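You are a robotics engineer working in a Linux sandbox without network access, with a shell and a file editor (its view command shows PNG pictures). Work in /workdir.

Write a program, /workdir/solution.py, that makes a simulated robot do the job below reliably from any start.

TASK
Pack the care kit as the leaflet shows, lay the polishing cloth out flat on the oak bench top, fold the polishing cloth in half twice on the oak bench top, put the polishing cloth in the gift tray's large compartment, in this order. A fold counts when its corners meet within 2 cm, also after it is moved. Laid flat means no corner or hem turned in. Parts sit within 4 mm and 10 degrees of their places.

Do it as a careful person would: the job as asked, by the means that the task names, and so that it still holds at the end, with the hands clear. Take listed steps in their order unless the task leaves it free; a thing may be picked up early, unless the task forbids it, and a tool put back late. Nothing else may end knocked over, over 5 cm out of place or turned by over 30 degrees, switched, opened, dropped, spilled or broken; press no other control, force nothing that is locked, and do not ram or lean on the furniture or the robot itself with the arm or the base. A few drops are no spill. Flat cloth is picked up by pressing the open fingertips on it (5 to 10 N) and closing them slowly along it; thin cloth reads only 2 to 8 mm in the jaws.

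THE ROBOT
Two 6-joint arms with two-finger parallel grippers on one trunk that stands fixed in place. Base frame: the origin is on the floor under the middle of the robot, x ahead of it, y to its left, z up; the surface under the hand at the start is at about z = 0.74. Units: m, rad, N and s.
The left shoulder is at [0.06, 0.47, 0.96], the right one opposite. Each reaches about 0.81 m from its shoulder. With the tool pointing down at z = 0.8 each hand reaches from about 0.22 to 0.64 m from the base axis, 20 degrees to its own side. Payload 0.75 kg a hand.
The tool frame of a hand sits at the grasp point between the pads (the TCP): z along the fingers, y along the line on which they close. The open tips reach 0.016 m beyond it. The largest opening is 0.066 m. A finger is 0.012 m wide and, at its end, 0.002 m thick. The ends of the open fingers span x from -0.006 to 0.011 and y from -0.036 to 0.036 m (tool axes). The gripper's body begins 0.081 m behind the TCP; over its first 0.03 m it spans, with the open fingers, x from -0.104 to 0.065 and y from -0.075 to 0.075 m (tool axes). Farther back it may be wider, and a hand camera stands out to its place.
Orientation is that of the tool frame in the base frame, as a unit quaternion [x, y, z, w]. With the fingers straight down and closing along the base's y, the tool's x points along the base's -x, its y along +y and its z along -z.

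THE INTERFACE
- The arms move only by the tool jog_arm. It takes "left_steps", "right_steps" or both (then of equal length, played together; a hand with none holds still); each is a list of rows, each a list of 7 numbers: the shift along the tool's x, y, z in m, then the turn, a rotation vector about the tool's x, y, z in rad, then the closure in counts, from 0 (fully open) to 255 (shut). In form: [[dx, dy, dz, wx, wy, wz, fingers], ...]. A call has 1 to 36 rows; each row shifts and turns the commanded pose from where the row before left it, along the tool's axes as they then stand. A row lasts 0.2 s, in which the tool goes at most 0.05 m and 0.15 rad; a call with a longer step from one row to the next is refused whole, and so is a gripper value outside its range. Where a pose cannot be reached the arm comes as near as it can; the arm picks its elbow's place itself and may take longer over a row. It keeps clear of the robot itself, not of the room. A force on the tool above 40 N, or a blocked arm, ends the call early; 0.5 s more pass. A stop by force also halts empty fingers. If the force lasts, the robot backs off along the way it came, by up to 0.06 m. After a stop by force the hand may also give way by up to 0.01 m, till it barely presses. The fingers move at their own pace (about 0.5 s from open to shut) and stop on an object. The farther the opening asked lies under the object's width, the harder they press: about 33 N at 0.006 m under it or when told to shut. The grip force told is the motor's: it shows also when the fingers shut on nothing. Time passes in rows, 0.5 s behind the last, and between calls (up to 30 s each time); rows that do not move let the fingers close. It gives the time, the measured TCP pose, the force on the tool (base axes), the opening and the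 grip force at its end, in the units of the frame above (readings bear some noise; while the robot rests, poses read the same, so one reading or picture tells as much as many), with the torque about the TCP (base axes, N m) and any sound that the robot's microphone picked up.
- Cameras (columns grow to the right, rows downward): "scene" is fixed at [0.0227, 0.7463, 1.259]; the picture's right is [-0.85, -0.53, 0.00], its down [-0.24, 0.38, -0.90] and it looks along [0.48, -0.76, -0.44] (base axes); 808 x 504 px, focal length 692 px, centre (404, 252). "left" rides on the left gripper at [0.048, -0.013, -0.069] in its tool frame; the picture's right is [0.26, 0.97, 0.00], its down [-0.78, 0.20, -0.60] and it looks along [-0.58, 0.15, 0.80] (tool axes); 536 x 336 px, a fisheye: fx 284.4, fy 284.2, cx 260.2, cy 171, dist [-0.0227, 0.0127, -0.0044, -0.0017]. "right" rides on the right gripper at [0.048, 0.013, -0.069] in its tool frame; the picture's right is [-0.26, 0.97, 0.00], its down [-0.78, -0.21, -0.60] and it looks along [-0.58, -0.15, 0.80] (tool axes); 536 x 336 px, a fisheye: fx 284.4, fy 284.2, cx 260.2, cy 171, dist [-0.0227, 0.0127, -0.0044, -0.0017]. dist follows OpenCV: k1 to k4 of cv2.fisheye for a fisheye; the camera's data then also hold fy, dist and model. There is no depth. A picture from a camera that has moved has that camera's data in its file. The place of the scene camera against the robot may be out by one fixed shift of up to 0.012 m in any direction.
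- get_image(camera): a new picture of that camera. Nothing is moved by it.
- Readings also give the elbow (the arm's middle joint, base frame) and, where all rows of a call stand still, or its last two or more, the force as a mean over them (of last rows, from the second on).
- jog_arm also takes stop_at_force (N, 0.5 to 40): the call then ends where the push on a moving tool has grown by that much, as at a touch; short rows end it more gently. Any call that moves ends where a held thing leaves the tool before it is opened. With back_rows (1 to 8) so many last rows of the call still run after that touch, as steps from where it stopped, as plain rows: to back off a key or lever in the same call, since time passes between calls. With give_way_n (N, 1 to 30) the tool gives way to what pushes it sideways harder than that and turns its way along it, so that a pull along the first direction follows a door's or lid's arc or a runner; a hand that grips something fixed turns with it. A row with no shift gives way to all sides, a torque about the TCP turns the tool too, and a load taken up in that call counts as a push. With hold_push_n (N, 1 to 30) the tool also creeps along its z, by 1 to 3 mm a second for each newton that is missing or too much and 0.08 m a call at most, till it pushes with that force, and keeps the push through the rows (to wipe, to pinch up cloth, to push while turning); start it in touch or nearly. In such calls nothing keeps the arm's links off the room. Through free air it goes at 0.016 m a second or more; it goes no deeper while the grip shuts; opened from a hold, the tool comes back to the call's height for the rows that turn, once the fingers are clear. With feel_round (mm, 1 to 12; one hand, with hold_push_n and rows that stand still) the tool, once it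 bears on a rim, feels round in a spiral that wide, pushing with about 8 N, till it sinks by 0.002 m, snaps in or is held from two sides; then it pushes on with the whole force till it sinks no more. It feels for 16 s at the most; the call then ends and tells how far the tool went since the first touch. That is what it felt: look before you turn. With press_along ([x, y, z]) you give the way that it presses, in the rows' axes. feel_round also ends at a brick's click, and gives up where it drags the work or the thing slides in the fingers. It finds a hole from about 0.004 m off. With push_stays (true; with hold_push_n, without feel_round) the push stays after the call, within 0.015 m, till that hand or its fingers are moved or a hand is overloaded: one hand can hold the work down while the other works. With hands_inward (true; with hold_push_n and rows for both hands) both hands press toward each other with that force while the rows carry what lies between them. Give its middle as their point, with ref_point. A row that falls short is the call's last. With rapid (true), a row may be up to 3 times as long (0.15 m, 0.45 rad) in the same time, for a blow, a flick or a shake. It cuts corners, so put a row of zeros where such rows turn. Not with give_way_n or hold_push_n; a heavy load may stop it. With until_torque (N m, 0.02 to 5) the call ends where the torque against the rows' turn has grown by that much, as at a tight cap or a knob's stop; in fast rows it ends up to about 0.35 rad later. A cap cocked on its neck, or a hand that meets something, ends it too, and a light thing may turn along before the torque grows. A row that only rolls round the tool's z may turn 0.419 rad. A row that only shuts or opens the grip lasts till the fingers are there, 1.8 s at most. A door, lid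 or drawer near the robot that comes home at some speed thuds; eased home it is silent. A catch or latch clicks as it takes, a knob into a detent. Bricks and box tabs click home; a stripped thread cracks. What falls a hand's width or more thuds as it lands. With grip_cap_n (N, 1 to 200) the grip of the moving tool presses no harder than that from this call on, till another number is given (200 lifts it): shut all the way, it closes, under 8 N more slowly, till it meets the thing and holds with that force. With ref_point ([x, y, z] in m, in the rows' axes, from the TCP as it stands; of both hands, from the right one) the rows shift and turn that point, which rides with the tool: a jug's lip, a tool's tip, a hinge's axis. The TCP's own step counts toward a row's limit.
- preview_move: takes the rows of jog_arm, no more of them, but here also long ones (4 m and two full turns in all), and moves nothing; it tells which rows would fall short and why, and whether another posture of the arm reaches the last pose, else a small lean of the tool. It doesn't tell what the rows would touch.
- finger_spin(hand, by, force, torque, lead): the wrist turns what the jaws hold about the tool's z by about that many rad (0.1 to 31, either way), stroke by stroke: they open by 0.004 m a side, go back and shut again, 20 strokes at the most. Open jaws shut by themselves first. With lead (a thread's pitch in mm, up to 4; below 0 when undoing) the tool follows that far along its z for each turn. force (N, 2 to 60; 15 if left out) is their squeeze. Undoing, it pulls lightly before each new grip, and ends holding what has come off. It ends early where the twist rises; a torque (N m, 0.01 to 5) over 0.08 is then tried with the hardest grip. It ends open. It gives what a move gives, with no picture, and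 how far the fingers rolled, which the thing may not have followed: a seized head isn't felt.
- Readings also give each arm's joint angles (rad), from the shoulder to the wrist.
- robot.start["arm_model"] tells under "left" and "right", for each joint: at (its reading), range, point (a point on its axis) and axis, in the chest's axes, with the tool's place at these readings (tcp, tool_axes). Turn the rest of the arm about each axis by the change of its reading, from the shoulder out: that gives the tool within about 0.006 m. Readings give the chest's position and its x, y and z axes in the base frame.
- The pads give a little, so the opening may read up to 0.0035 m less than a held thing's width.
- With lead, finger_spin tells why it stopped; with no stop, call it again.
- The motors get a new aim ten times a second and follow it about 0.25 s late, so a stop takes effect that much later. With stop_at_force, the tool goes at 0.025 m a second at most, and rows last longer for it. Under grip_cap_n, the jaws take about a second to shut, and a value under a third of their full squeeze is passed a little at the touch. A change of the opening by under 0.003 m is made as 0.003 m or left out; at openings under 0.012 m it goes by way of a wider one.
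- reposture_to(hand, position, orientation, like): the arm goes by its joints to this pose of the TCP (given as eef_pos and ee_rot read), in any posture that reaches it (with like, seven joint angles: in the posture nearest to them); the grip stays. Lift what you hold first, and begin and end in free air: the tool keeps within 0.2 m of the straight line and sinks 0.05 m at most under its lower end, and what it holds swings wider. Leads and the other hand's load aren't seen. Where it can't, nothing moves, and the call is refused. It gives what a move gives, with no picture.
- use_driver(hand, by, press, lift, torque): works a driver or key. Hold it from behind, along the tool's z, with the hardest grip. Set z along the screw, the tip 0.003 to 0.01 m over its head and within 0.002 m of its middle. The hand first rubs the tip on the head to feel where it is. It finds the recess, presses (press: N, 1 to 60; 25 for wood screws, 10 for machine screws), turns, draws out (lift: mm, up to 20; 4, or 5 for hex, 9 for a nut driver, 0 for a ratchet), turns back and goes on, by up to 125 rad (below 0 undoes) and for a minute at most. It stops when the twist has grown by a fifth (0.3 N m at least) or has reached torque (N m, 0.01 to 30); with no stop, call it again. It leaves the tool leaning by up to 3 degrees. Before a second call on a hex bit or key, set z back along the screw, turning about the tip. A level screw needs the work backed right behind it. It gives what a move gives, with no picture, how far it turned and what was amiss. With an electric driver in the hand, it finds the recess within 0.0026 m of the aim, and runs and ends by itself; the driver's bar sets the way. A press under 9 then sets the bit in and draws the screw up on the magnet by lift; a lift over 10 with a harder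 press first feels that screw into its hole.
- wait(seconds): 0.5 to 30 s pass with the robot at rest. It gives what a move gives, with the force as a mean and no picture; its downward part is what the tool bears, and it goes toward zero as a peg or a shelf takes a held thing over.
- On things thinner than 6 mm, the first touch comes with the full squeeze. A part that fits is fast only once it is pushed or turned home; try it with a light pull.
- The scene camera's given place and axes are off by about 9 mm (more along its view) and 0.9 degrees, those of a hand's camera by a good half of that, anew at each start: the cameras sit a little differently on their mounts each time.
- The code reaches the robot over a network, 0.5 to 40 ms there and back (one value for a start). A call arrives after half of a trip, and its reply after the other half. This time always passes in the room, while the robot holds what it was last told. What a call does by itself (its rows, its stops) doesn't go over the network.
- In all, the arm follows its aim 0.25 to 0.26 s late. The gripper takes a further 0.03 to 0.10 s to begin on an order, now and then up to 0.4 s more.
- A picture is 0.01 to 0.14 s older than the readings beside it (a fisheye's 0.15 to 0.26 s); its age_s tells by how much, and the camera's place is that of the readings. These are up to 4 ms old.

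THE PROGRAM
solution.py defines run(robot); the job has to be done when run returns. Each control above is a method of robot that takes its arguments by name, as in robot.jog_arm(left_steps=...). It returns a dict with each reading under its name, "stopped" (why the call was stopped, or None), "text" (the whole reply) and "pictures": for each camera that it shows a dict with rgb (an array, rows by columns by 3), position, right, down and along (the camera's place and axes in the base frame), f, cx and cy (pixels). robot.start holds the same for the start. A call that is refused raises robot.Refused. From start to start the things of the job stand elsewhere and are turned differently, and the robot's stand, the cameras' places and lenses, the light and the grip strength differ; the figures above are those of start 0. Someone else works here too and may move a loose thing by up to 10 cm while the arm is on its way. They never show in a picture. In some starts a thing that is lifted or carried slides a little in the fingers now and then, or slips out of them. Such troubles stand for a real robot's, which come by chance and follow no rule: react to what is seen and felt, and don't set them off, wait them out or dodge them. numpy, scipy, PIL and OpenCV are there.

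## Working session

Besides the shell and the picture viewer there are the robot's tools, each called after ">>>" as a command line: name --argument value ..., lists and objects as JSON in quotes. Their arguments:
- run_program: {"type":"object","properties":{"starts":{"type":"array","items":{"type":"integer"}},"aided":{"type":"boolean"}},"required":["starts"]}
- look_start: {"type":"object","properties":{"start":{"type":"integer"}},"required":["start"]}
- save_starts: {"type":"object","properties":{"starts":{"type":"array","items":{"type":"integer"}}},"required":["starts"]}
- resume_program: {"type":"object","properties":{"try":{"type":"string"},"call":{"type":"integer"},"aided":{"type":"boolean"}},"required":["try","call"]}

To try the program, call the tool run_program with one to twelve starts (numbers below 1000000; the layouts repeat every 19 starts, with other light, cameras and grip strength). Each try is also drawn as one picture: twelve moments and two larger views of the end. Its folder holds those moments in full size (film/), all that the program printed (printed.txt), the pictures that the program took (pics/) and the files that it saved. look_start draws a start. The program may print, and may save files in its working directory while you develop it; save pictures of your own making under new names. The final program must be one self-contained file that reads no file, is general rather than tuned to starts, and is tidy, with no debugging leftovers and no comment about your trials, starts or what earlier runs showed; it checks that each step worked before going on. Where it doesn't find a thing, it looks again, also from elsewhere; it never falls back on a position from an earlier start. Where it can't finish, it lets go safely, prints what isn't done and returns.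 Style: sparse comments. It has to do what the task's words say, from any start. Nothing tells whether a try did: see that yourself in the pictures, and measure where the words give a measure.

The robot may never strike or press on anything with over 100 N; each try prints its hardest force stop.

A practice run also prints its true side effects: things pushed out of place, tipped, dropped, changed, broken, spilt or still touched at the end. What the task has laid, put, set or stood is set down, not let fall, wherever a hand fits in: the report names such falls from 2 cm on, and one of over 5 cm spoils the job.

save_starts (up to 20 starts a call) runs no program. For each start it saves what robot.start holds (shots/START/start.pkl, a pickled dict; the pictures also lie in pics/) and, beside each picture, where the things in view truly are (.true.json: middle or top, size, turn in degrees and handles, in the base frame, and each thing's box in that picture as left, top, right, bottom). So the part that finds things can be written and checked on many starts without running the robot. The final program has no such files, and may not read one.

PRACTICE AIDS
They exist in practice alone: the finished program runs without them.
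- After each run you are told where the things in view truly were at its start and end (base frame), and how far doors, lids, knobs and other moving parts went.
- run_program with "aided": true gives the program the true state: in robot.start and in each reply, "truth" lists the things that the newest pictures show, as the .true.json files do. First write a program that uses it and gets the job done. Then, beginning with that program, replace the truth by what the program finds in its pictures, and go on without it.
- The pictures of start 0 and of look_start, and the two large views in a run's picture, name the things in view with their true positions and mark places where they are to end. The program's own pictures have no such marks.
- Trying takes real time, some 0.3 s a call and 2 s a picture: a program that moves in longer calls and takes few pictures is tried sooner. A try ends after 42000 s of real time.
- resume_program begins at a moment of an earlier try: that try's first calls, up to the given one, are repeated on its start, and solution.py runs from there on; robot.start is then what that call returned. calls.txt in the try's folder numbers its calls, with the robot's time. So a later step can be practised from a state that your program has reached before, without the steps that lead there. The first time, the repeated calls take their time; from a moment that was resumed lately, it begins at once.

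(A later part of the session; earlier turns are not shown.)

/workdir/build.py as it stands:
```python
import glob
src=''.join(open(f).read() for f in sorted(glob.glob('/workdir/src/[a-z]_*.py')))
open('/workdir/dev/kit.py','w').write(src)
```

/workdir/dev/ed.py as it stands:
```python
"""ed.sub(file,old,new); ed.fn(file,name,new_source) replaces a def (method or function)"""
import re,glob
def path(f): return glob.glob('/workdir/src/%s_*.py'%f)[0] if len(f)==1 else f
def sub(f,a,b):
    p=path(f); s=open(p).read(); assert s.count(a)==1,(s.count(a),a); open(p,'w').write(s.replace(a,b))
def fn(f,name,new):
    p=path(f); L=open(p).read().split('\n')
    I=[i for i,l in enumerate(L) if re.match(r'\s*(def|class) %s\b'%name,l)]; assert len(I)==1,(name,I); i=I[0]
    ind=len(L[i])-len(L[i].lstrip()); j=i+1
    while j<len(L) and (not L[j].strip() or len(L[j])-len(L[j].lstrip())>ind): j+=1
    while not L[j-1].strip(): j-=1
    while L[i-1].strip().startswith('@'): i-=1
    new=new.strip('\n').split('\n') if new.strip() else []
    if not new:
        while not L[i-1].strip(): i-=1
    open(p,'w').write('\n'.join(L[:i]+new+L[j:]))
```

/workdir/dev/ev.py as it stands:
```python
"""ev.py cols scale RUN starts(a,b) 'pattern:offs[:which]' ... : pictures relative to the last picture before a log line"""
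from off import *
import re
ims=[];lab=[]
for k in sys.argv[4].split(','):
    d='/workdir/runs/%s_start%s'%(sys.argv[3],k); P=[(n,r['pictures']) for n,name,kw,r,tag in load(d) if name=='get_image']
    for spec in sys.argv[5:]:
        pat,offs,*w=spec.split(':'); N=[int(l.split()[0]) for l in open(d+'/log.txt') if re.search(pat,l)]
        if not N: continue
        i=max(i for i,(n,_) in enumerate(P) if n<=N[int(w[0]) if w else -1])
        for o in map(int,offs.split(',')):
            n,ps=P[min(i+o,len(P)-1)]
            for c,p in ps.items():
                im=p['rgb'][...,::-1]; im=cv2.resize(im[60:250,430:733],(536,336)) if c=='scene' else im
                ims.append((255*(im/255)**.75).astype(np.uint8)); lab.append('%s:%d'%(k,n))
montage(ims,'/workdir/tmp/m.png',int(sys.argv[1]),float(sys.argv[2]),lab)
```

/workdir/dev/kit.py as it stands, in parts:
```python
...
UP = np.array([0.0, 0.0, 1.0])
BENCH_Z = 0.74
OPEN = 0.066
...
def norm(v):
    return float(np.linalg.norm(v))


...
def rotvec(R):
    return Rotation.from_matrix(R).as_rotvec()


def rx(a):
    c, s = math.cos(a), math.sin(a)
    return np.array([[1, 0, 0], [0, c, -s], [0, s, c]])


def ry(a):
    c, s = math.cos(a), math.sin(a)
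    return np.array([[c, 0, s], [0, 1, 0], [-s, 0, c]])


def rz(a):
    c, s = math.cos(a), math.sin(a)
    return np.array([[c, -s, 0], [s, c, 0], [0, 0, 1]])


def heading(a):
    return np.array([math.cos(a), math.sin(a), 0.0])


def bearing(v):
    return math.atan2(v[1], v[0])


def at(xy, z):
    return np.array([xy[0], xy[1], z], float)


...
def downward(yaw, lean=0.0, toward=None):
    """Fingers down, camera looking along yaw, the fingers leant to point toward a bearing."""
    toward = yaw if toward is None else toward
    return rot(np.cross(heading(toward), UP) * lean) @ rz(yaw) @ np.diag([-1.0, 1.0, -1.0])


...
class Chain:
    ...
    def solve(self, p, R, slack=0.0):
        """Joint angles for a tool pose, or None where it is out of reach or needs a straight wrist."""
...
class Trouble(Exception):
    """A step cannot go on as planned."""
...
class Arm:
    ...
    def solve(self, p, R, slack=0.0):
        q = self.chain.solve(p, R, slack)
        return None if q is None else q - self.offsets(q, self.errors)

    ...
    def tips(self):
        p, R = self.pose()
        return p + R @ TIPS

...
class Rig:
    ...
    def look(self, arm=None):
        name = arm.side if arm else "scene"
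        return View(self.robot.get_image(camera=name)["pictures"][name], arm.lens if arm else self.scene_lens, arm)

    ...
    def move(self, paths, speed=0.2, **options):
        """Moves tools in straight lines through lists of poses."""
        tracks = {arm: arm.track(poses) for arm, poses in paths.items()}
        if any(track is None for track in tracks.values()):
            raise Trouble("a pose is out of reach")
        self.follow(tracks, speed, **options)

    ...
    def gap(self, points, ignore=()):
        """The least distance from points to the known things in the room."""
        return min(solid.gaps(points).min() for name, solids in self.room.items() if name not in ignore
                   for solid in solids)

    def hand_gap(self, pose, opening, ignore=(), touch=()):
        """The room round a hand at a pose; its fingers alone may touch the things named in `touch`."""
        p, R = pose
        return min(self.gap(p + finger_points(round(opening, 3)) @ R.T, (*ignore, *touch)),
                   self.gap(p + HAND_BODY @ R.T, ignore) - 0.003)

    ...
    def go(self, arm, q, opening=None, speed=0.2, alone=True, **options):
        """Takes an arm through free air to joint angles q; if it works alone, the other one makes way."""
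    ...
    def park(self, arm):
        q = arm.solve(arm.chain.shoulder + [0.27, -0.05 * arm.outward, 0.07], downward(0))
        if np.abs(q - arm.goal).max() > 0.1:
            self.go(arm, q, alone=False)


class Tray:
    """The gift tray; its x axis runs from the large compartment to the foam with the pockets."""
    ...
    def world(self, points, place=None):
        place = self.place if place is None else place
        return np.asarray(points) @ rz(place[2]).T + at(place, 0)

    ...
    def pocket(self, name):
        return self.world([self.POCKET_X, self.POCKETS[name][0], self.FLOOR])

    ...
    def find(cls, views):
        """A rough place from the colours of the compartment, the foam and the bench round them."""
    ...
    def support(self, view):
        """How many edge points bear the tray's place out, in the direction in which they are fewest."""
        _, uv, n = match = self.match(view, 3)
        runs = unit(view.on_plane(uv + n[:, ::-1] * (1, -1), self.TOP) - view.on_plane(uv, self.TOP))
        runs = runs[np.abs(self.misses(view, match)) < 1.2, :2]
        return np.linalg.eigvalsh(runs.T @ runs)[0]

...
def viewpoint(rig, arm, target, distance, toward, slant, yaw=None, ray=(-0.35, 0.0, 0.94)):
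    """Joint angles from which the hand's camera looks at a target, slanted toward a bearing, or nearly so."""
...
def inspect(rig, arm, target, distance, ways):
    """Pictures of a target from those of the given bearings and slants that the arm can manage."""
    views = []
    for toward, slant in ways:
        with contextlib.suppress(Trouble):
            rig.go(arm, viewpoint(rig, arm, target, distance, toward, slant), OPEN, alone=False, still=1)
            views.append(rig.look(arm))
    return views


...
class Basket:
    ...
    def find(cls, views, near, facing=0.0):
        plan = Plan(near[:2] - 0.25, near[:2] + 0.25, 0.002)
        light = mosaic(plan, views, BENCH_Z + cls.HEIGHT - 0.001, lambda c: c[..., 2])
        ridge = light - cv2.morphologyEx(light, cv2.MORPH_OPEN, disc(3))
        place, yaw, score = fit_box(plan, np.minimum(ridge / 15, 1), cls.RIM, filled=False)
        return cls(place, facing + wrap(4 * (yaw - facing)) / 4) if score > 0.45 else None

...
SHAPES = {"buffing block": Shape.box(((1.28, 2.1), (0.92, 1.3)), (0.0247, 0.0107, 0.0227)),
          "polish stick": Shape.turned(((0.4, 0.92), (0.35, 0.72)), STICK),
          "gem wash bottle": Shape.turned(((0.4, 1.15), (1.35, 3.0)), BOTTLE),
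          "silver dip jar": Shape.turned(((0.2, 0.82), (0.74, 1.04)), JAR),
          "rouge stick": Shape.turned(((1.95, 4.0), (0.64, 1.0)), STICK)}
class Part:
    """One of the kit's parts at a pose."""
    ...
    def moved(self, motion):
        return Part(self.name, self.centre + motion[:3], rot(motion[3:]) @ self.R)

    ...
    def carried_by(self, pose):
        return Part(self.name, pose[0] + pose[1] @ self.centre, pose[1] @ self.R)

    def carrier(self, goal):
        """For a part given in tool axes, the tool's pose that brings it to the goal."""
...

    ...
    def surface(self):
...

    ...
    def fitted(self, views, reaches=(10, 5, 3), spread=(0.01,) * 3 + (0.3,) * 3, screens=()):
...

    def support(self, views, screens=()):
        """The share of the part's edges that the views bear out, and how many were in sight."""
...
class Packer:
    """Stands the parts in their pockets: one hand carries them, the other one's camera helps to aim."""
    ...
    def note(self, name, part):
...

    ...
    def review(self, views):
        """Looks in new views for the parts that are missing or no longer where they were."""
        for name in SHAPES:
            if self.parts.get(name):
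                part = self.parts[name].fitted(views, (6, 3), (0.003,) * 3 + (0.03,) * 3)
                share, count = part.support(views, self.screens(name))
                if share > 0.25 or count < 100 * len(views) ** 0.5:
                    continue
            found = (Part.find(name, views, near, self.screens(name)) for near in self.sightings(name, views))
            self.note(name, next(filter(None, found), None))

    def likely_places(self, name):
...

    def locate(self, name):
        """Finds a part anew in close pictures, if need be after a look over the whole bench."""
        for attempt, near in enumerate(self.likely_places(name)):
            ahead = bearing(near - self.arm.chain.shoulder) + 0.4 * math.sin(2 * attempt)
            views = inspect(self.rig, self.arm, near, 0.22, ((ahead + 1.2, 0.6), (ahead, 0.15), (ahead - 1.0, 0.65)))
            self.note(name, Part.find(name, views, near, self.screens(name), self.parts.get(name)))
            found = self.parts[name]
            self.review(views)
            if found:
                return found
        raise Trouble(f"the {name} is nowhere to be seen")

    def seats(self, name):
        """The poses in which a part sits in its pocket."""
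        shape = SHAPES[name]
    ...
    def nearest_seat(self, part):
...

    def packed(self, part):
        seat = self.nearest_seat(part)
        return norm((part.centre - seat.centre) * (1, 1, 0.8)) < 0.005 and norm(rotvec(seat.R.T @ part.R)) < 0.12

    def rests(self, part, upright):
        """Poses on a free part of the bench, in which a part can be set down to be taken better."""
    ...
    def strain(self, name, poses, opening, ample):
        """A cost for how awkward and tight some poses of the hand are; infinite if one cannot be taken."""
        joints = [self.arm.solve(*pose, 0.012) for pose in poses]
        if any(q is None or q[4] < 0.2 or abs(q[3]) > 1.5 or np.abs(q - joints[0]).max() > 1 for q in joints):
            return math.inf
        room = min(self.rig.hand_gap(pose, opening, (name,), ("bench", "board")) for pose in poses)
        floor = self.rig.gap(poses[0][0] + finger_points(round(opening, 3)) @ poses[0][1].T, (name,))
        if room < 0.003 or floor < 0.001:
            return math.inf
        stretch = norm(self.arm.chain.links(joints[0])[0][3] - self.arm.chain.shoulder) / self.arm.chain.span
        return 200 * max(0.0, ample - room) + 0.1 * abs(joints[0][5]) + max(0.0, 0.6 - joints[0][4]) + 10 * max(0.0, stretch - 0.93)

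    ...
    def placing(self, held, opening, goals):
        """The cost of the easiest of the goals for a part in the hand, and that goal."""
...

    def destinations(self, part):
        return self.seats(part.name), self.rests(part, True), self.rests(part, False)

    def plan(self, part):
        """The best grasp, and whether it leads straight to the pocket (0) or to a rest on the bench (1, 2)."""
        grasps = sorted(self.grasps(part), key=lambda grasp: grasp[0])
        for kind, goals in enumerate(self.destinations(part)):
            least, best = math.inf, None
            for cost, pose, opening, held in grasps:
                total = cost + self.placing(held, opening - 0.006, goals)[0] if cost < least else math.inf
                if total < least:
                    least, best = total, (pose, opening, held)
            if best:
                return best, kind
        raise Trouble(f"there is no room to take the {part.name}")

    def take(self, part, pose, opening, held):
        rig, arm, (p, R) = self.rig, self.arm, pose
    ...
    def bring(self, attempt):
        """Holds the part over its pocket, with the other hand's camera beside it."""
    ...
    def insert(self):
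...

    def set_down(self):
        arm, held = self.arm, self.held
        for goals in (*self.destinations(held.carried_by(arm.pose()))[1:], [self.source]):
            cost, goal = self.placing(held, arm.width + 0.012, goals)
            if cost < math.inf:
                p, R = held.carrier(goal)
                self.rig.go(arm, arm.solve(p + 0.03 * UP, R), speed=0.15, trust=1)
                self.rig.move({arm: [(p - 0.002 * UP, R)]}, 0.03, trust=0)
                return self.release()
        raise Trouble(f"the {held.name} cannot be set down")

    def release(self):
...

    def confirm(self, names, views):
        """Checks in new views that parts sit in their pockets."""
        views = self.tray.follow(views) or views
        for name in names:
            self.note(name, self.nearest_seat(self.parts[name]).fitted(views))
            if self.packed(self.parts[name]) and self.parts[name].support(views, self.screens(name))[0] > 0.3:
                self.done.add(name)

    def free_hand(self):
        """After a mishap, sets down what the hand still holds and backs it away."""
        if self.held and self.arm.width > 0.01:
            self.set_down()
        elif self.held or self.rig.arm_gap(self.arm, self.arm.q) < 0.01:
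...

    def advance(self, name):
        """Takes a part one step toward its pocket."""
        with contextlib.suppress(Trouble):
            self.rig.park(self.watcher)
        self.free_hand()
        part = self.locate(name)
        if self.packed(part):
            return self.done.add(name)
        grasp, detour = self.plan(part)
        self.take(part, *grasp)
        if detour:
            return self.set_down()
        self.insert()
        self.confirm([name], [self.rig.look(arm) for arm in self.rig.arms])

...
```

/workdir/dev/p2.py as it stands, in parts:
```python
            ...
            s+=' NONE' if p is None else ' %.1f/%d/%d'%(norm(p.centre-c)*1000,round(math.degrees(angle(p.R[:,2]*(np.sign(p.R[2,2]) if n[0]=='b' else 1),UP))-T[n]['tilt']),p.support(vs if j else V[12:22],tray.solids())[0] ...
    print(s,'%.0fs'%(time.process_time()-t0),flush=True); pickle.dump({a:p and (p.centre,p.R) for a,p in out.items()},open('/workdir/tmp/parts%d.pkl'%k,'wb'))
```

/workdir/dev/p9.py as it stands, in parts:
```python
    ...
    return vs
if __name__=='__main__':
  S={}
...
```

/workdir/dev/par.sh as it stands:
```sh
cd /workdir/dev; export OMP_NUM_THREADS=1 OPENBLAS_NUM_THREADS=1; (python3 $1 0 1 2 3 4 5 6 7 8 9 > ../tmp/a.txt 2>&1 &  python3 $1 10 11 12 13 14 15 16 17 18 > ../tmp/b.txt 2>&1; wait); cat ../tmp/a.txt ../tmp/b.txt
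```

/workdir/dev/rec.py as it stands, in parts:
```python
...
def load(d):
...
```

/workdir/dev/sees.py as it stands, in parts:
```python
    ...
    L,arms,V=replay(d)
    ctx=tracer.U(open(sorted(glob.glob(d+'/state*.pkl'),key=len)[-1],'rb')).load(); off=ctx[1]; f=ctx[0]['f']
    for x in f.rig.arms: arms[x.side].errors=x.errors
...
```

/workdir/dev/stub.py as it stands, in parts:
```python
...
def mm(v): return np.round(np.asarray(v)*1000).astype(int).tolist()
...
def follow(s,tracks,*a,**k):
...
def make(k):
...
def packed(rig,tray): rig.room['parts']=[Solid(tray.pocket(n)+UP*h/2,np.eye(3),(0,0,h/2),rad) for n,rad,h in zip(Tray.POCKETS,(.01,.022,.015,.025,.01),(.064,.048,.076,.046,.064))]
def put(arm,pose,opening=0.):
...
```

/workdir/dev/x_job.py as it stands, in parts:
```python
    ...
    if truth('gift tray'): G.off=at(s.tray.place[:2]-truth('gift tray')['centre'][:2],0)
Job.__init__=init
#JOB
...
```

```bash
cd /workdir/dev; python3 - <<'EOF'
from ed import *
fn('i','locate','''    def locate(self, name):
        """Finds a part anew in close pictures, if need be after a look over the whole bench."""
        for attempt, near in enumerate(self.likely_places(name)):
            ahead = bearing(near - self.arm.chain.shoulder) + 0.4 * math.sin(2 * attempt)
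            views = inspect(self.rig, self.arm, near, 0.22, ((ahead + 1.2, 0.6), (ahead, 0.15), (ahead - 1.0, 0.65)))
            if norm((near - self.tray.pocket(name))[:2]) < 0.02 and self.confirm([name], views):
                return self.parts[name]
            self.note(name, Part.find(name, views, near, self.screens(name), self.parts.get(name)))
            found = self.parts[name]
            self.review(views)
            if found:
                return found
        raise Trouble(f"the {name} is nowhere to be seen")
''')
sub('i','fitted(views, (6, 3), (0.003,) * 3 + (0.03,) * 3)','fitted(views, (6, 3), (0.003,) * 3 + (0.03,) * 3, self.screens(name))')
sub('i','''    def packed(self, part):
        seat = self.nearest_seat(part)
        return norm((part.centre - seat.centre) * (1, 1, 0.8)) < 0.005 and norm(rotvec(seat.R.T @ part.R)) < 0.12

''','')
fn('i','rests','''    def rests(self, part):
        """Groups of like poses on free parts of the bench, in which a part can be set down to be taken better."""
        shape, shoulder = part.shape, self.arm.chain.shoulder
        places = [at(shoulder + reach * heading(a), BENCH_Z + 0.004) for reach in (0.33, 0.37, 0.41) for a in np.arange(-0.7, 0.4, 0.1)]
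        places.sort(key=lambda p: norm(p - part.centre) - 10 * min(0.11, self.rig.gap(p[None], ("bench", part.name))))
        for place in [p for p in places if p[0] > self.bench.front + 0.11][:6:2]:
            upright, lying = at(place, BENCH_Z + shape.half[2]), at(place, BENCH_Z + (shape.radius or shape.half[0]))
            yield [Part(part.name, upright, rz(yaw) @ rx(flip)) for flip in (0, math.pi)[:1 if shape.radius else 2]
                   for yaw in np.arange(-3, 3, 0.3)]
            for yaw in bearing(place - shoulder) + self.arm.outward * np.array([1.2, -1.1, 1.9]):
                yield [Part(part.name, lying, rz(yaw) @ ry(-math.pi / 2) @ rz(spin)) for spin in (0, math.pi)]
''')
sub('i','''        joints = [self.arm.solve(*pose, 0.012) for pose in poses]''','''        spare = 0.0 if self.held else 0.003
        joints = [self.arm.solve(*pose, 0.006 + 2 * spare) for pose in poses]''')
sub('i','if room < 0.003 or floor < 0.001:','if room < spare or floor < spare - 0.002:')
sub('i','''    def destinations(self, part):
        return self.seats(part.name), self.rests(part, True), self.rests(part, False)
''','''    def transfer(self, grasps, goals):
        """The grasp with which a part gets most easily to one of the goals, and that goal; None if there is none."""
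        least, best = math.inf, None
        for cost, pose, opening, held in sorted(grasps, key=lambda grasp: grasp[0]):
            if cost < least:
                more, goal = self.placing(held, opening - 0.006, goals)
                if cost + more < least:
                    least, best = cost + more, ((pose, opening, held), goal)
        return best
''')
fn('i','plan','''    def plan(self, part):
        """The best grasp and, unless it leads straight to the pocket, a rest from which another grasp does."""
        grasps, seats = list(self.grasps(part)), self.seats(part.name)
        direct, detours = self.transfer(grasps, seats), []
        if direct:
            return direct[0], None
        for detour in filter(None, (self.transfer(grasps, rests) for rests in self.rests(part))):
            if self.transfer(self.grasps(detour[1]), seats):
                return detour
            detours.append(detour)
        if not detours:
            raise Trouble(f"there is no room to take the {part.name}")
        return detours[0]
''')
fn('i','set_down','''    def set_down(self, *rests):
        """Puts the held part on the bench, or failing that back where it was."""
        arm, held = self.arm, self.held
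        groups = itertools.chain([[rest] for rest in rests], self.rests(held.carried_by(arm.pose())))
        options = (self.placing(held, arm.width + 0.012, goals) for goals in groups)
        p, R = held.carrier(next((goal for cost, goal in options if cost < math.inf), self.source))
        self.rig.go(arm, arm.solve(p + 0.03 * UP, R), speed=0.15, trust=1)
        self.rig.move({arm: [(p - 0.002 * UP, R)]}, 0.03, trust=0)
        self.release()
''')
fn('i','confirm','''    def confirm(self, names, views):
        """Checks in new views whether parts sit in their pockets."""
        views = self.tray.follow(views) or views
        for name in names:
            seat, screens = self.seats(name)[0], self.screens(name)
            part = seat.fitted(views, (8, 5, 3), (0.002, 0.002, 0.004, 0.03, 0.03, 0.03), screens)
            self.done.discard(name)
            if norm((part.centre - seat.centre) * (1, 1, 0.8)) < 0.005 and part.support(views, screens)[0] > 0.3:
                self.note(name, part)
                self.done.add(name)
        return self.done.issuperset(names)
''')
fn('i','advance','''    def advance(self, name):
        """Takes a part one step toward its pocket."""
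        with contextlib.suppress(Trouble):
            self.rig.park(self.watcher)
        self.free_hand()
        part = self.locate(name)
        if name not in self.done:
            grasp, rest = self.plan(part)
            self.take(part, *grasp)
            if rest:
                return self.set_down(rest)
            self.insert()
            self.confirm([name], [self.rig.look(arm) for arm in self.rig.arms])
''')
fn('i','pack','''    def row_views(self):
        """Pictures with the row of pockets across them."""
        self.rig.park(self.watcher)
        return [view for aside in (-0.35, 0.35) for view in inspect(
            self.rig, self.arm, self.tray.world([Tray.POCKET_X, -0.07 * aside, Tray.TOP + 0.02]), 0.25,
            [(self.tray.yaw + aside, 0.75, self.tray.yaw + aside - 0.25 * self.arm.outward)])]

    def pack(self):
        """Packs what is not yet packed, until a look at the whole kit finds nothing amiss."""
        for _ in range(4):
            for name, _ in itertools.product(SHAPES, range(3)):
                if name not in self.done:
                    with contextlib.suppress(Trouble):
                        self.advance(name)
            with contextlib.suppress(Trouble):
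                self.free_hand()
                if self.confirm(SHAPES, self.row_views()):
                    return
        raise Trouble("not in its pocket: " + ", ".join(name for name in SHAPES if name not in self.done))
''')
sub('f','''    for toward, slant in ways:
        with contextlib.suppress(Trouble):
            rig.go(arm, viewpoint(rig, arm, target, distance, toward, slant), OPEN''','''    for way in ways:
        with contextlib.suppress(Trouble):
            rig.go(arm, viewpoint(rig, arm, target, distance, *way), OPEN''')
EOF
python3 ../build.py; cat > p6.py <<'EOF'
"""planner Monte Carlo: p6.py layouts ; MODE=0 as is, 1 shifted, 2 anywhere"""
from stub import *
import os
MODE=int(os.environ.get('MODE',0)); rng=np.random.default_rng(int(os.environ.get('SEED',0))+int(sys.argv[1]))
def setup(k):
    rig,tray,bench,basket=make(k); P=pickle.load(open('/workdir/tmp/parts%d.pkl'%k,'rb'))
    pk=Packer(rig,tray,bench,rig.left)
    for n in SHAPES: pk.note(n,Part(n,*(P[n,1] or P[n,0])))
    for a in rig.arms: rig.park(a)
    return rig,pk
def noisy(p,a,b): return p.moved(rng.normal(size=6)*([a]*3+[b]*3))
def disturb(pk,n):
    p=pk.parts[n]; s=p.shape
    for _ in range(500):
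        if MODE==1: c=p.centre+rng.uniform(.04,.1)*heading(rng.uniform(0,7)); R=np.eye(3) if abs(p.R[2,2])>.8 else ry(math.pi/2)
        else: c=np.array([rng.uniform(pk.bench.front+.03,.66),rng.uniform(-.08,.48),0]); R=[np.eye(3),rx(math.pi/2),rx(math.pi/2),ry(math.pi/2),rx(math.pi)][rng.integers(5 if n[0]=='s' else 4)]
        q=Part(n,at(c,0),rz(rng.uniform(0,7))@R); q.centre[2]=.74-q.surface()[:,2].min()
        if c[0]<pk.bench.front+.025: continue
        for dz in (0,.0055,.0085):
            r=Part(n,q.centre+dz*UP,q.R)
            if pk.rig.gap(r.surface(),(n,'bench'))>0 and (not dz or pk.rig.gap(at(c,.743)[None],(n,'bench'))<0): return pk.note(n,r)
if __name__=='__main__':
  for k in map(int,sys.argv[1:]):
    rig,pk=setup(k); arm=pk.arm; s='%2d'%k; t0=time.process_time(); bad=0
    for n in SHAPES:
        if MODE: disturb(pk,n)
        p0=pk.parts[n]; t=' |'+n[:3]
        try:
          for it in range(3):
            part=noisy(pk.parts[n],.001,.01); ((p,R),op,held),rest=pk.plan(part)
            t+=' %s s%d'%('D' if not rest else 'U' if abs(rest.R[2,2])>.9 else 'L',math.degrees(math.atan2(-held.R[0,2],-held.R[2,2])) if part.shape.radius else math.degrees(math.atan(held.R[0,2]/held.R[2,2])))
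            g0=rig.hand_gap((p,R),op,(n,),('bench','board'))
            rig.go(arm,arm.solve(p-.05*R[:,2],R),op); rig.move({arm:[(p,R),(p+.03*UP,R)]}); pk.note(n,None); pk.held=held=noisy(held,.001,.015); arm.load=held.surface(); pk.source=part; arm.width=op-.018; arm.opening=arm.width
            if rest: pk.set_down(rest); continue
            pk.bring(0); p2,R2=held.carrier(pk.nearest_seat(held.carried_by(arm.pose()))); t+=' g%d/%d'%(1000*g0,1000*rig.hand_gap((p2,R2),op-.006,(n,),('bench','board')))
            if norm(pk.watcher.tips()-p2)>.3: t+=' NOWATCH'
            rig.move({arm:[(p2,R2)]}); pk.release(); rig.park(pk.watcher); break
          else: raise Trouble('LOOP')
        except Trouble as e:
            import traceback; t+=' '+str(e)[:22]+str([x.name for x in traceback.extract_tb(e.__traceback__)][1:3])+str(mm(p0.centre))+str(p0.R[:,2].round(1)); pk.held=None; arm.load=np.zeros((0,3)); bad=1
            for a in rig.arms: put(a,(a.chain.shoulder+[.27,-.05*a.outward,.07],downward(0)))
            s+=t*bool(MODE)
        s+=t*(not MODE); pk.note(n,pk.seats(n)[0])
    if bad or not MODE: print(s,'%.0fs'%(time.process_time()-t0),flush=True)
EOF
sh par.sh p6.py; MODE=1 sh par.sh p6.py; echo; MODE=2 sh par.sh p6.py
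```

```text
 0 |buf D s34 g28/8 |pol D s34 g12/10 |gem L s120 D s51 g15/8 |sil D s8 g30/6 |rou D s8 g58/10 17s
 1 |buf D s34 g11/8 |pol D s34 g39/7 |gem D s17 g13/8 there is no free way f['park', 'go'][541, 295, 788][-0. -0.  1.] |sil D s17 g30/8 there is no free way f['park', 'go'][434, 316, 769][0.  0.3 0.9] |rou D s8 g59/7 15s
 2 |buf D s34 g42/7 |pol D s51 g30/8 |gem D s17 g20/9 |sil D s8 g22/6 |rou D s8 g57/11 13s
 3 |buf D s51 g30/6 |pol D s34 g11/12 |gem D s25 g12/7 |sil D s8 g66/5 |rou D s8 g61/11 13s
 4 |buf D s34 g16/7 |pol D s-42 g19/7 |gem L s111 D s-51 g20/10 |sil D s8 g41/7 |rou D s8 g76/7 14s
 5 |buf D s34 g29/9 |pol D s51 g29/7 |gem D s17 g81/9 |sil D s8 g43/6 |rou D s8 g44/10 12s
 6 |buf D s17 g48/8 |pol D s17 g12/16 |gem L s94 D s51 g21/7 |sil D s8 g18/8 |rou D s8 g103/7 15s
 7 |buf D s34 g37/8 |pol D s34 g11/13 |gem D s17 g34/8 |sil D s8 g43/6 |rou D s8 g21/7 13s
 8 |buf D s34 g43/8 |pol D s34 g11/9 |gem D s17 g17/8 |sil D s8 g48/6 |rou L s128 D s51 g20/16 13s
 9 |buf D s51 g19/6 |pol D s-42 g22/8 |gem D s17 g22/6 |sil D s17 g33/8 there is no free way f['park', 'go'][292, 268, 774][-0.  0.  1.] |rou D s8 g83/8 11s
10 |buf D s34 g21/9 |pol D s34 g12/11 |gem L s103 D s51 g18/7 |sil D s8 g20/6 |rou D s51 g31/16 13s
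11 |buf D s34 g41/8 |pol D s34 g11/13 |gem D s17 g17/8 |sil D s8 g11/8 |rou D s8 g85/9 16s
12 |buf D s34 g13/7 |pol D s34 g35/7 |gem L s111 D s51 g20/7 |sil D s8 g28/5 |rou D s0 g10/10 19s
13 |buf D s-42 g11/8 |pol D s51 g16/10 |gem D s17 g45/7 |sil D s8 g17/8 |rou D s51 g29/14 10s
14 |buf D s17 g29/7 |pol D s17 g45/9 |gem L s94 D s-51 g30/6 |sil D s0 g16/7 |rou D s8 g20/7 18s
15 |buf U s60 D s34 g67/8 |pol D s34 g11/9 |gem D s17 g62/9 |sil D s17 g46/6 |rou D s8 g43/8 18s
16 |buf D s34 g38/9 |pol D s51 g23/9 |gem D s17 g54/8 |sil D s8 g56/6 |rou D s51 g30/16 10s
17 |buf D s34 g12/6 |pol D s34 g11/11 |gem D s17 g33/9 |sil D s8 g39/8 |rou D s8 g44/8 14s
18 |buf D s25 g9/9 |pol D s34 g29/7 |gem D s17 g20/8 |sil D s8 g25/8 |rou D s51 g29/16 13s
 1 |gem D s17 g14/7 there is no free way f['park', 'go'][481, 303, 786][0. 0. 1.] 23s
 8 |rou there is no room to ta['plan'][733, 195, 750][-0.8 -0.6  0. ] 10s

 0 |gem there is no room to ta['plan'][635, 120, 755][0.8 0.6 0. ] 7s
 1 |pol there is no room to ta['plan'][553, -71, 750][ 0.6 -0.8  0. ] 6s
 3 |gem there is no room to ta['plan'][638, 32, 755][ 0.2 -1.   0. ] 8s
 4 |buf there is no room to ta['plan'][425, 33, 756][ 0.6 -0.8  0. ] 10s
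 6 |buf there is no room to ta['plan'][537, 299, 759][-1.   0.1  0. ] 11s
 7 |pol there is no room to ta['plan'][598, -72, 750][-0.9  0.3  0. ] 11s
 8 |sil D s17 g59/7 there is no free way f['park', 'go'][295, 373, 764][0. 0. 1.] 14s
10 |buf there is no room to ta['plan'][643, 36, 765][0.5 0.9 0. ] |pol there is no room to ta['plan'][593, 109, 750][-0.6 -0.8  0. ] |gem there is no room to ta['plan'][624, 47, 755][0.8 0.5 0. ] |rou there is no room to ta['plan'][582, 176, 750][ 0.4 -0.9  0. ] 3s
11 |gem there is no room to ta['plan'][479, -73, 755][0.4 0.9 0. ] |rou there is no room to ta['plan'][642, 144, 750][0.1 1.  0. ] 6s
14 |buf there is no room to ta['plan'][564, -27, 751][ 0.4 -0.9  0. ] |gem there is no room to ta['plan'][589, -21, 755][-0.7  0.7  0. ] |sil there is no room to ta['plan'][584, -19, 762][ 0.1 -1.   0. ] 4s
15 |gem there is no room to ta['plan'][652, 149, 755][-0.5 -0.9  0. ] |rou there is no room to ta['plan'][613, 105, 750][-1.  -0.1  0. ] 9s
16 |buf there is no room to ta['plan'][603, 9, 751][-0.2  1.   0. ] 8s
18 |gem there is no room to ta['plan'][607, 47, 755][-0.6 -0.8  0. ] 5s
```

```bash
cd /workdir/dev; python3 - <<'EOF'
from ed import *
sub('i','''        with contextlib.suppress(Trouble):
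            self.rig.park(self.watcher)
        self.free_hand()
        part = self.locate(name)''','''        self.make_ready()
        part = self.locate(name)''')
sub('i','''    def advance(self, name):''','''    def make_ready(self):
        self.free_hand()
        try:
            self.rig.park(self.watcher)
        except Trouble:
            self.rig.park(self.arm)
            self.rig.park(self.watcher)

    def advance(self, name):''')
sub('i','''        self.rig.park(self.watcher)
        return [view for''','''        self.make_ready()
        return [view for''')
sub('i','''                self.free_hand()
                if self.confirm''','''                if self.confirm''')
EOF
python3 ../build.py; python3 sees.py 6 112_100:470:2 112_100:600:22
```

```text
Traceback (most recent call last):
  File "/workdir/dev/sees.py", line 11, in <module>
    plan=Plan(f.spot(-.04,.42)[:2],f.spot(.4,-.02)[:2],.44*cols/W)
              ^^^^^^
AttributeError: 'Job' object has no attribute 'spot'
```

View /workdir/tmp/m.png

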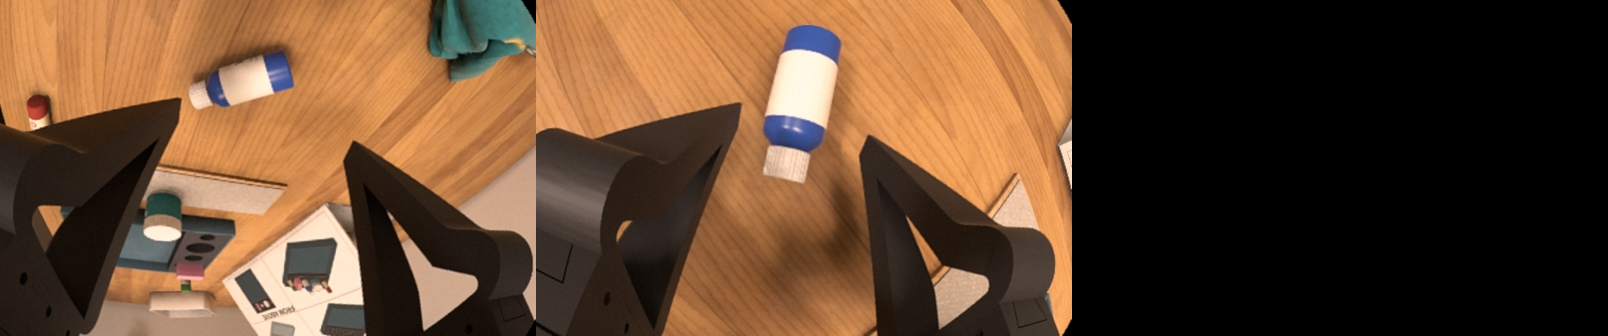

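```bash
cd /workdir/dev; sed -i "s/f=ctx\[0\]\['f'\]$/f=ctx[0]['f']; f=getattr(f,'folder',f)/" sees.py; sed -i "s/^Job.__init__=init/Job.__init__=init\n_fin=Folder.finish\ndef fin(s): G.ctx['f']=s; return _fin(s)\nFolder.finish=fin/" x_job.py; python3 sees.py 6 112_100:470:2 112_100:600:22 || rm ../tmp/m.png
```

```text
(no output)
```

View /workdir/tmp/m.png

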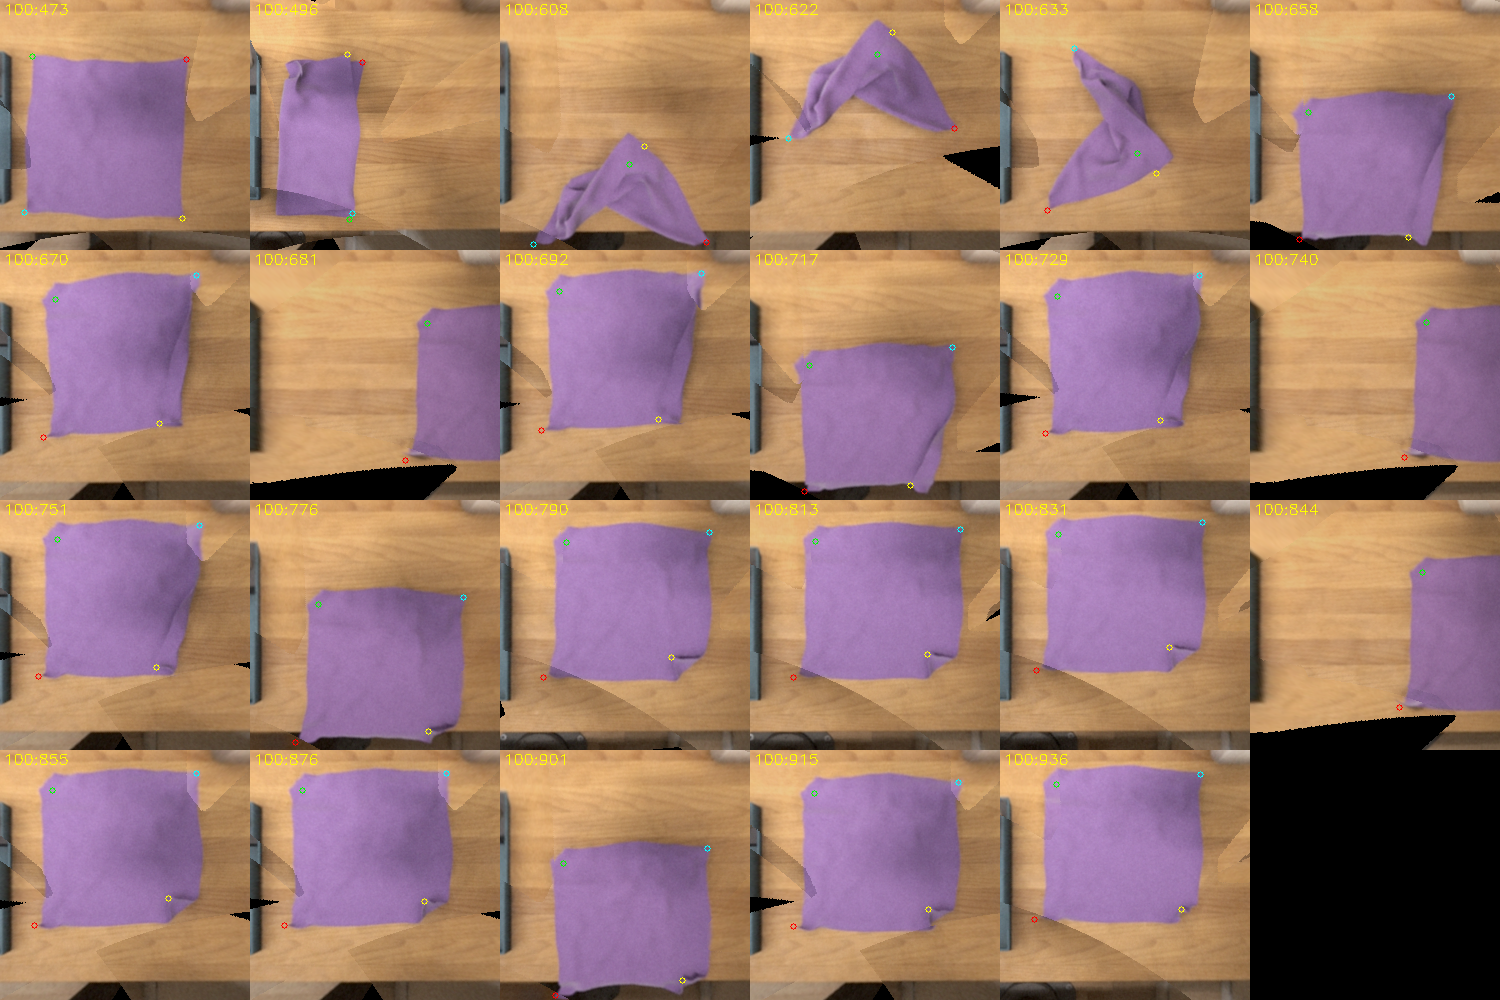

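```bash
cd /workdir/runs; for d in 10[6-9]_* 11[0-9]_*; do grep -E "take_midline@| F1 " $d/log.txt | sed 's/, /,/g' | awk -v d=$d '/take_midline/{w=$4} / F1 /{sub(/start/,"",d); printf "%s %s %s\n",d,w,$4}'; done | paste - - - | column -t; cd ../dev; python3 ev.py 4 .75 112 100,101,102,103,104,105 'release:0:0'; cp ../tmp/m.png ../tmp/m1.png; python3 ev.py 4 .75 111 11,7 'release:0:0'; python3 - <<'EOF'
import cv2
a=cv2.imread('/workdir/tmp/m1.png'); b=cv2.imread('/workdir/tmp/m.png'); a[252:,804:]=b[:,:804]; cv2.imwrite('/workdir/tmp/m.png',a)
EOF
```

```text
bash: column: command not found
```

View /workdir/tmp/m.png

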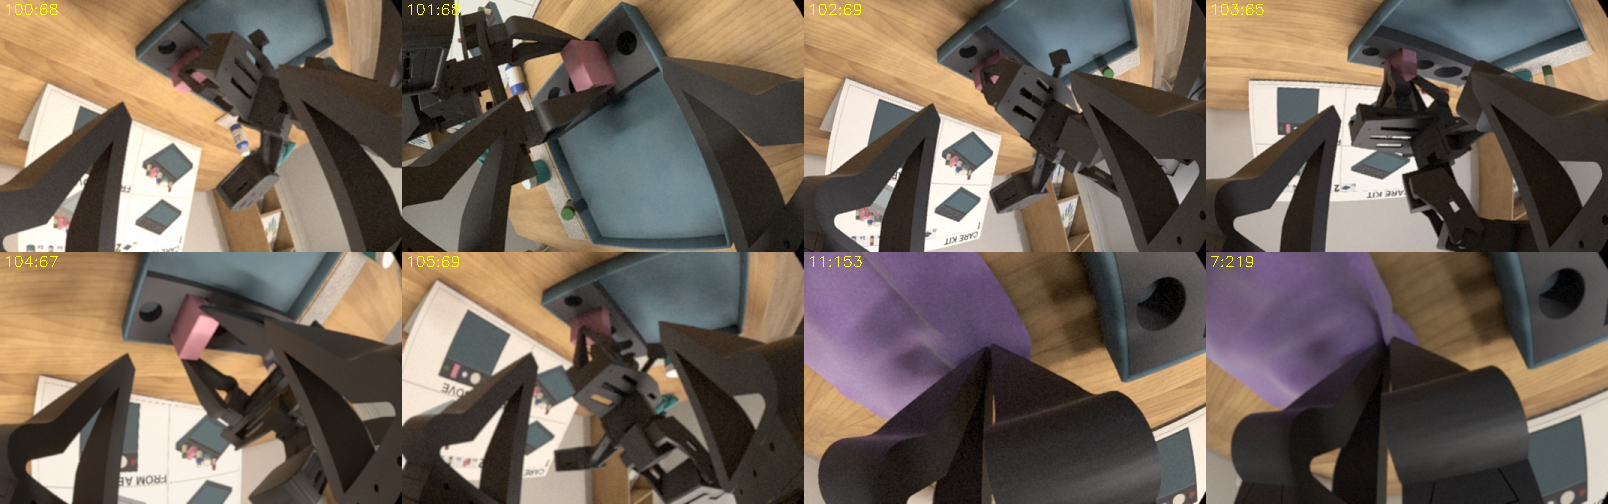

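```bash
cd /workdir/runs; for d in 10[0,2,6-9]_* 11[0-9]_*; do grep -E "take_midline@| F1 " $d/log.txt | sed 's/, /,/g' | awk -v d=$d '/take_midline/{w=$4} / F1 /{sub(/start/,"",d); gsub(/[][]/,"",$4); split($4,a,","); m=0; for(i=0;i<2;i++){r=sqrt(a[3*i+1]^2+a[3*i+2]^2); if(r>m)m=r}; printf "%d %s %s;\n",m,d,substr(w,2)}'; done 2>/dev/null | sort -rn | tr '\n' ' '; cat ../dev/s4.py
```

```text
48 106_2 2.3/2.0; 46 107_17 2.0/2.7; 39 106_10 2.4/2.4; 38 107_10 1.9/2.6; 31 111_11 2.2/1.7; 31 100_10 2.9/2.6; 29 112_100 2.0/2.0; 28 107_4 2.3/2.5; 26 107_6 2.3/2.3; 26 107_16 2.4/2.4; 24 107_12 3.0/2.4; 23 102_13 2.0/2.0; 22 106_6 2.7/2.3; 19 109_4 2.5/2.1; 18 111_7 2.2/2.2; 18 109_17 2.5/2.0; 17 106_5 2.5/2.2; 15 102_8 1.9/2.2; 14 106_4 2.3/2.3; 13 111_16 1.9/2.2; 13 107_2 2.3/2.7; 13 102_4 2.3/2.1; 12 106_0 2.2/2.3; 12 102_7 2.8/2.2; 12 100_4 2.1/2.3; 11 111_0 2.3/2.7; 11 102_12 2.3/2.2; 11 100_2 2.3/2.3; 10 112_103 2.6/2.2; 10 109_0 2.0/2.7; 10 106_9 2.0/2.2; 10 106_11 2.5/2.2; 10 102_17 2.5/2.5; 10 100_3 2.3/2.2; 9 109_16 2.6/2.2; 9 109_1 1.9/2.4; 9 106_8 2.5/2.2; 9 106_7 2.5/2.2; 9 102_10 1.9/2.4; 9 100_9 2.2/2.2; 9 100_15 1.9/2.5; 8 111_4 2.1/2.7; 8 111_3 2.3/2.2; 8 111_15 2.1/2.7; 8 111_12 2.4/2.2; 8 109_6 2.0/2.3; 8 109_5 2.0/2.2; 8 109_13 2.3/2.3; 8 107_13 2.0/2.0; 8 107_0 3.2/3.6; 8 106_1 1.9/2.2; 8 102_1 2.4/2.7; 8 100_11 2.0/2.8; 7 112_105 2.7/2.1; 7 109_14 2.5/2.3; 7 107_15 2.1/2.1; 7 100_14 2.1/2.3; 6 112_102 2.4/2.2; 6 112_101 2.3/2.3; 6 111_17 1.8/2.0; 6 111_13 2.3/2.3; 6 109_8 1.9/2.2; 5 112_104 2.2/2.2; 5 111_10 2.6/2.9; 5 100_16 2.2/2.4; 5 100_0 1.8/2.7; 3 111_14 2.3/2.5; 3 106_3 2.0/3.1; 3 102_5 2.2/2.3; from off import *
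import tracer
from tracer import mm
def C(l): return np.array(eval(re.search(r'\[\[\S*\]\]',l).group(0)),float)
print('per hand (L,R): touch-mid, asym after pinch (far-near), loop, tilt deg, width | at release, final')
X=[]
for d in sorted(sum((glob.glob('/workdir/runs/%s_*'%r) for r in sys.argv[1:]),[])):
    lines=open(d+'/log.txt').read().split('\n'); g=lambda p:[l for l in lines if p in l and 'RAISED' not in l]
    if not g('first_fold@'): continue
    f=tracer.U(open(sorted(glob.glob(d+'/state*.pkl'),key=len)[-1],'rb')).load()[0]['f']
    i=lines.index(g('take_midline@')[0]); a=C([l for l in lines[:i] if 'see@' in l][-1]); m,r,b=C(lines[i]),C(g('release')[0]),C(g('first_fold@')[0]); n1=int(lines[i].split()[0])
    o=np.argsort(a[:,0]); n=sorted(o[:2],key=lambda i:-a[i,1]); fa=sorted(o[2:],key=lambda i:-a[i,1]); T={}
    for k,name,kw,rep,tag in load(d):
        if 'left_eef_pos' in rep and k in (n1-4,n1):
            for x in f.rig.arms: x.read(rep)
            T[k]=[(x.tips()*1000,x.pose()[1],x.width*1000) for x in f.rig.arms]
    row=[[T[n1-4][j][0][0]-(a[fa[j],0]+a[n[j],0])/2,m[fa[j],0]+m[n[j],0]-2*T[n1][j][0][0],(a-m)[fa[j],0]-(a-m)[n[j],0],math.degrees(bearing(-T[n1-4][j][1][:,0])),T[n1][j][2],r[n[j],1]-r[fa[j],1],b[n[j],1]-b[fa[j],1]] for j in (0,1)]; X+=row
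    print(d.split('/')[-1].replace('start',''),*[' '.join('%3.0f'%v for v in x)+' |' for x in row],'dx %.0f'%(b[fa]-b[n]).mean(0)[0])
print(np.corrcoef(np.array(X).T)[-1].round(2),np.std(X,0).round(1))
```

```bash
cd /workdir/dev; sed -i "s/\.load()\[0\]\['f'\]$/.load()[0]['f']; f=getattr(f,'folder',f)/; s/g('release')/g('release [')/" s4.py; python3 s4.py 109 111 112; python3 ev.py 4 .75 112 100,101 'take_midline:-1,0' 'release \[:0:0' ' F1 :-1'
```

```text
per hand (L,R): touch-mid, asym after pinch (far-near), loop, tilt deg, width | at release, final
109_0   3  -1  36 -101   2   0  -1 |  -5   4  47 -102   3   6   6 | dx -6
109_1   5  -2  34 -102   2  -3  -4 |   1   5  47 -102   2   5   5 | dx -8
109_13   1  -9  33 -101   2   0   0 |  -7   7  44 -101   2   5   7 | dx -4
109_14   3  -1  34 -91   2   1   0 |   2  -4  45 -103   2   4   4 | dx 2
109_16   4  -8  32 -103   3  -2  -4 |  -3  13  51 -103   2   2   2 | dx -6
109_17   3  -4  32 -103   2 -19 -18 |  -7  13  48 -103   2   8   9 | dx 0
109_4   7  -3  32 -102   2 -19 -19 |   1   6  45 -101   2   4   3 | dx 2
109_5   2   5  34 -101   2  -5  -5 |  -9   8  47 -101   2   7   6 | dx -6
109_6   5  -5  29 -91   2  -2  -2 |  -1   1  48 -103   2   1   1 | dx 3
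109_8   1  -0  34 -90   2  -2  -3 |  -6   7  44 -102   2   4   5 | dx -2
111_0   2  -1  35 -101   2  -4  -4 |  -3   3  45 -101   3   6   6 | dx -8
111_10   2  -1  35 -101   3   1  -1 | -11  16  44 -101   3   0   1 | dx -4
111_11   7  -2  30 -101   2  -4  -5 |  -9 -13  50 -101   2 -26 -30 | dx 8
111_12   4  -2  34 -102   2   1  -1 |  -3   2  47 -102   2   1   2 | dx -4
111_13   0  -2  37 -103   2  -2  -4 |  -4   4  44 -103   2   4   3 | dx -5
111_14   2  -5  33 -92   2  -1  -1 |   0  -3  46 -103   2   1   1 | dx -2
111_15   1   1  37 -101   2  -2  -3 |  -2   6  43 -101   3   2   2 | dx -5
111_16  10  -5  31 -102   2  -1  -1 |  -4   9  44 -102   2   1   2 | dx -8
111_17   2   3  30 -91   2  -4  -4 |  -9  11  45 -102   2   6   6 | dx -2
111_3   1   0  32 -93   2  -8  -8 |  -9  10  45 -104   2   4   4 | dx 0
111_4   0  -1  34 -102   2   0   0 |  -1   5  46 -101   3   6   5 | dx -4
111_7   3   6  44 -90   2   0   0 |  -5 -10  39 -101   2 -18 -18 | dx -7
112_100  10  -5  31 -91   2  -3  -3 |  -7  24  79 -102   2  28  28 | dx -12
112_101   1  -2  32 -90   2  -2  -2 |  -2   1  44 -101   2   4   3 | dx -1Traceback (most recent call last):
  File "/workdir/dev/s4.py", line 15, in <module>
    for x in f.rig.arms: x.read(rep)
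             ^^^^^
AttributeError: 'NoneType' object has no attribute 'rig'
```

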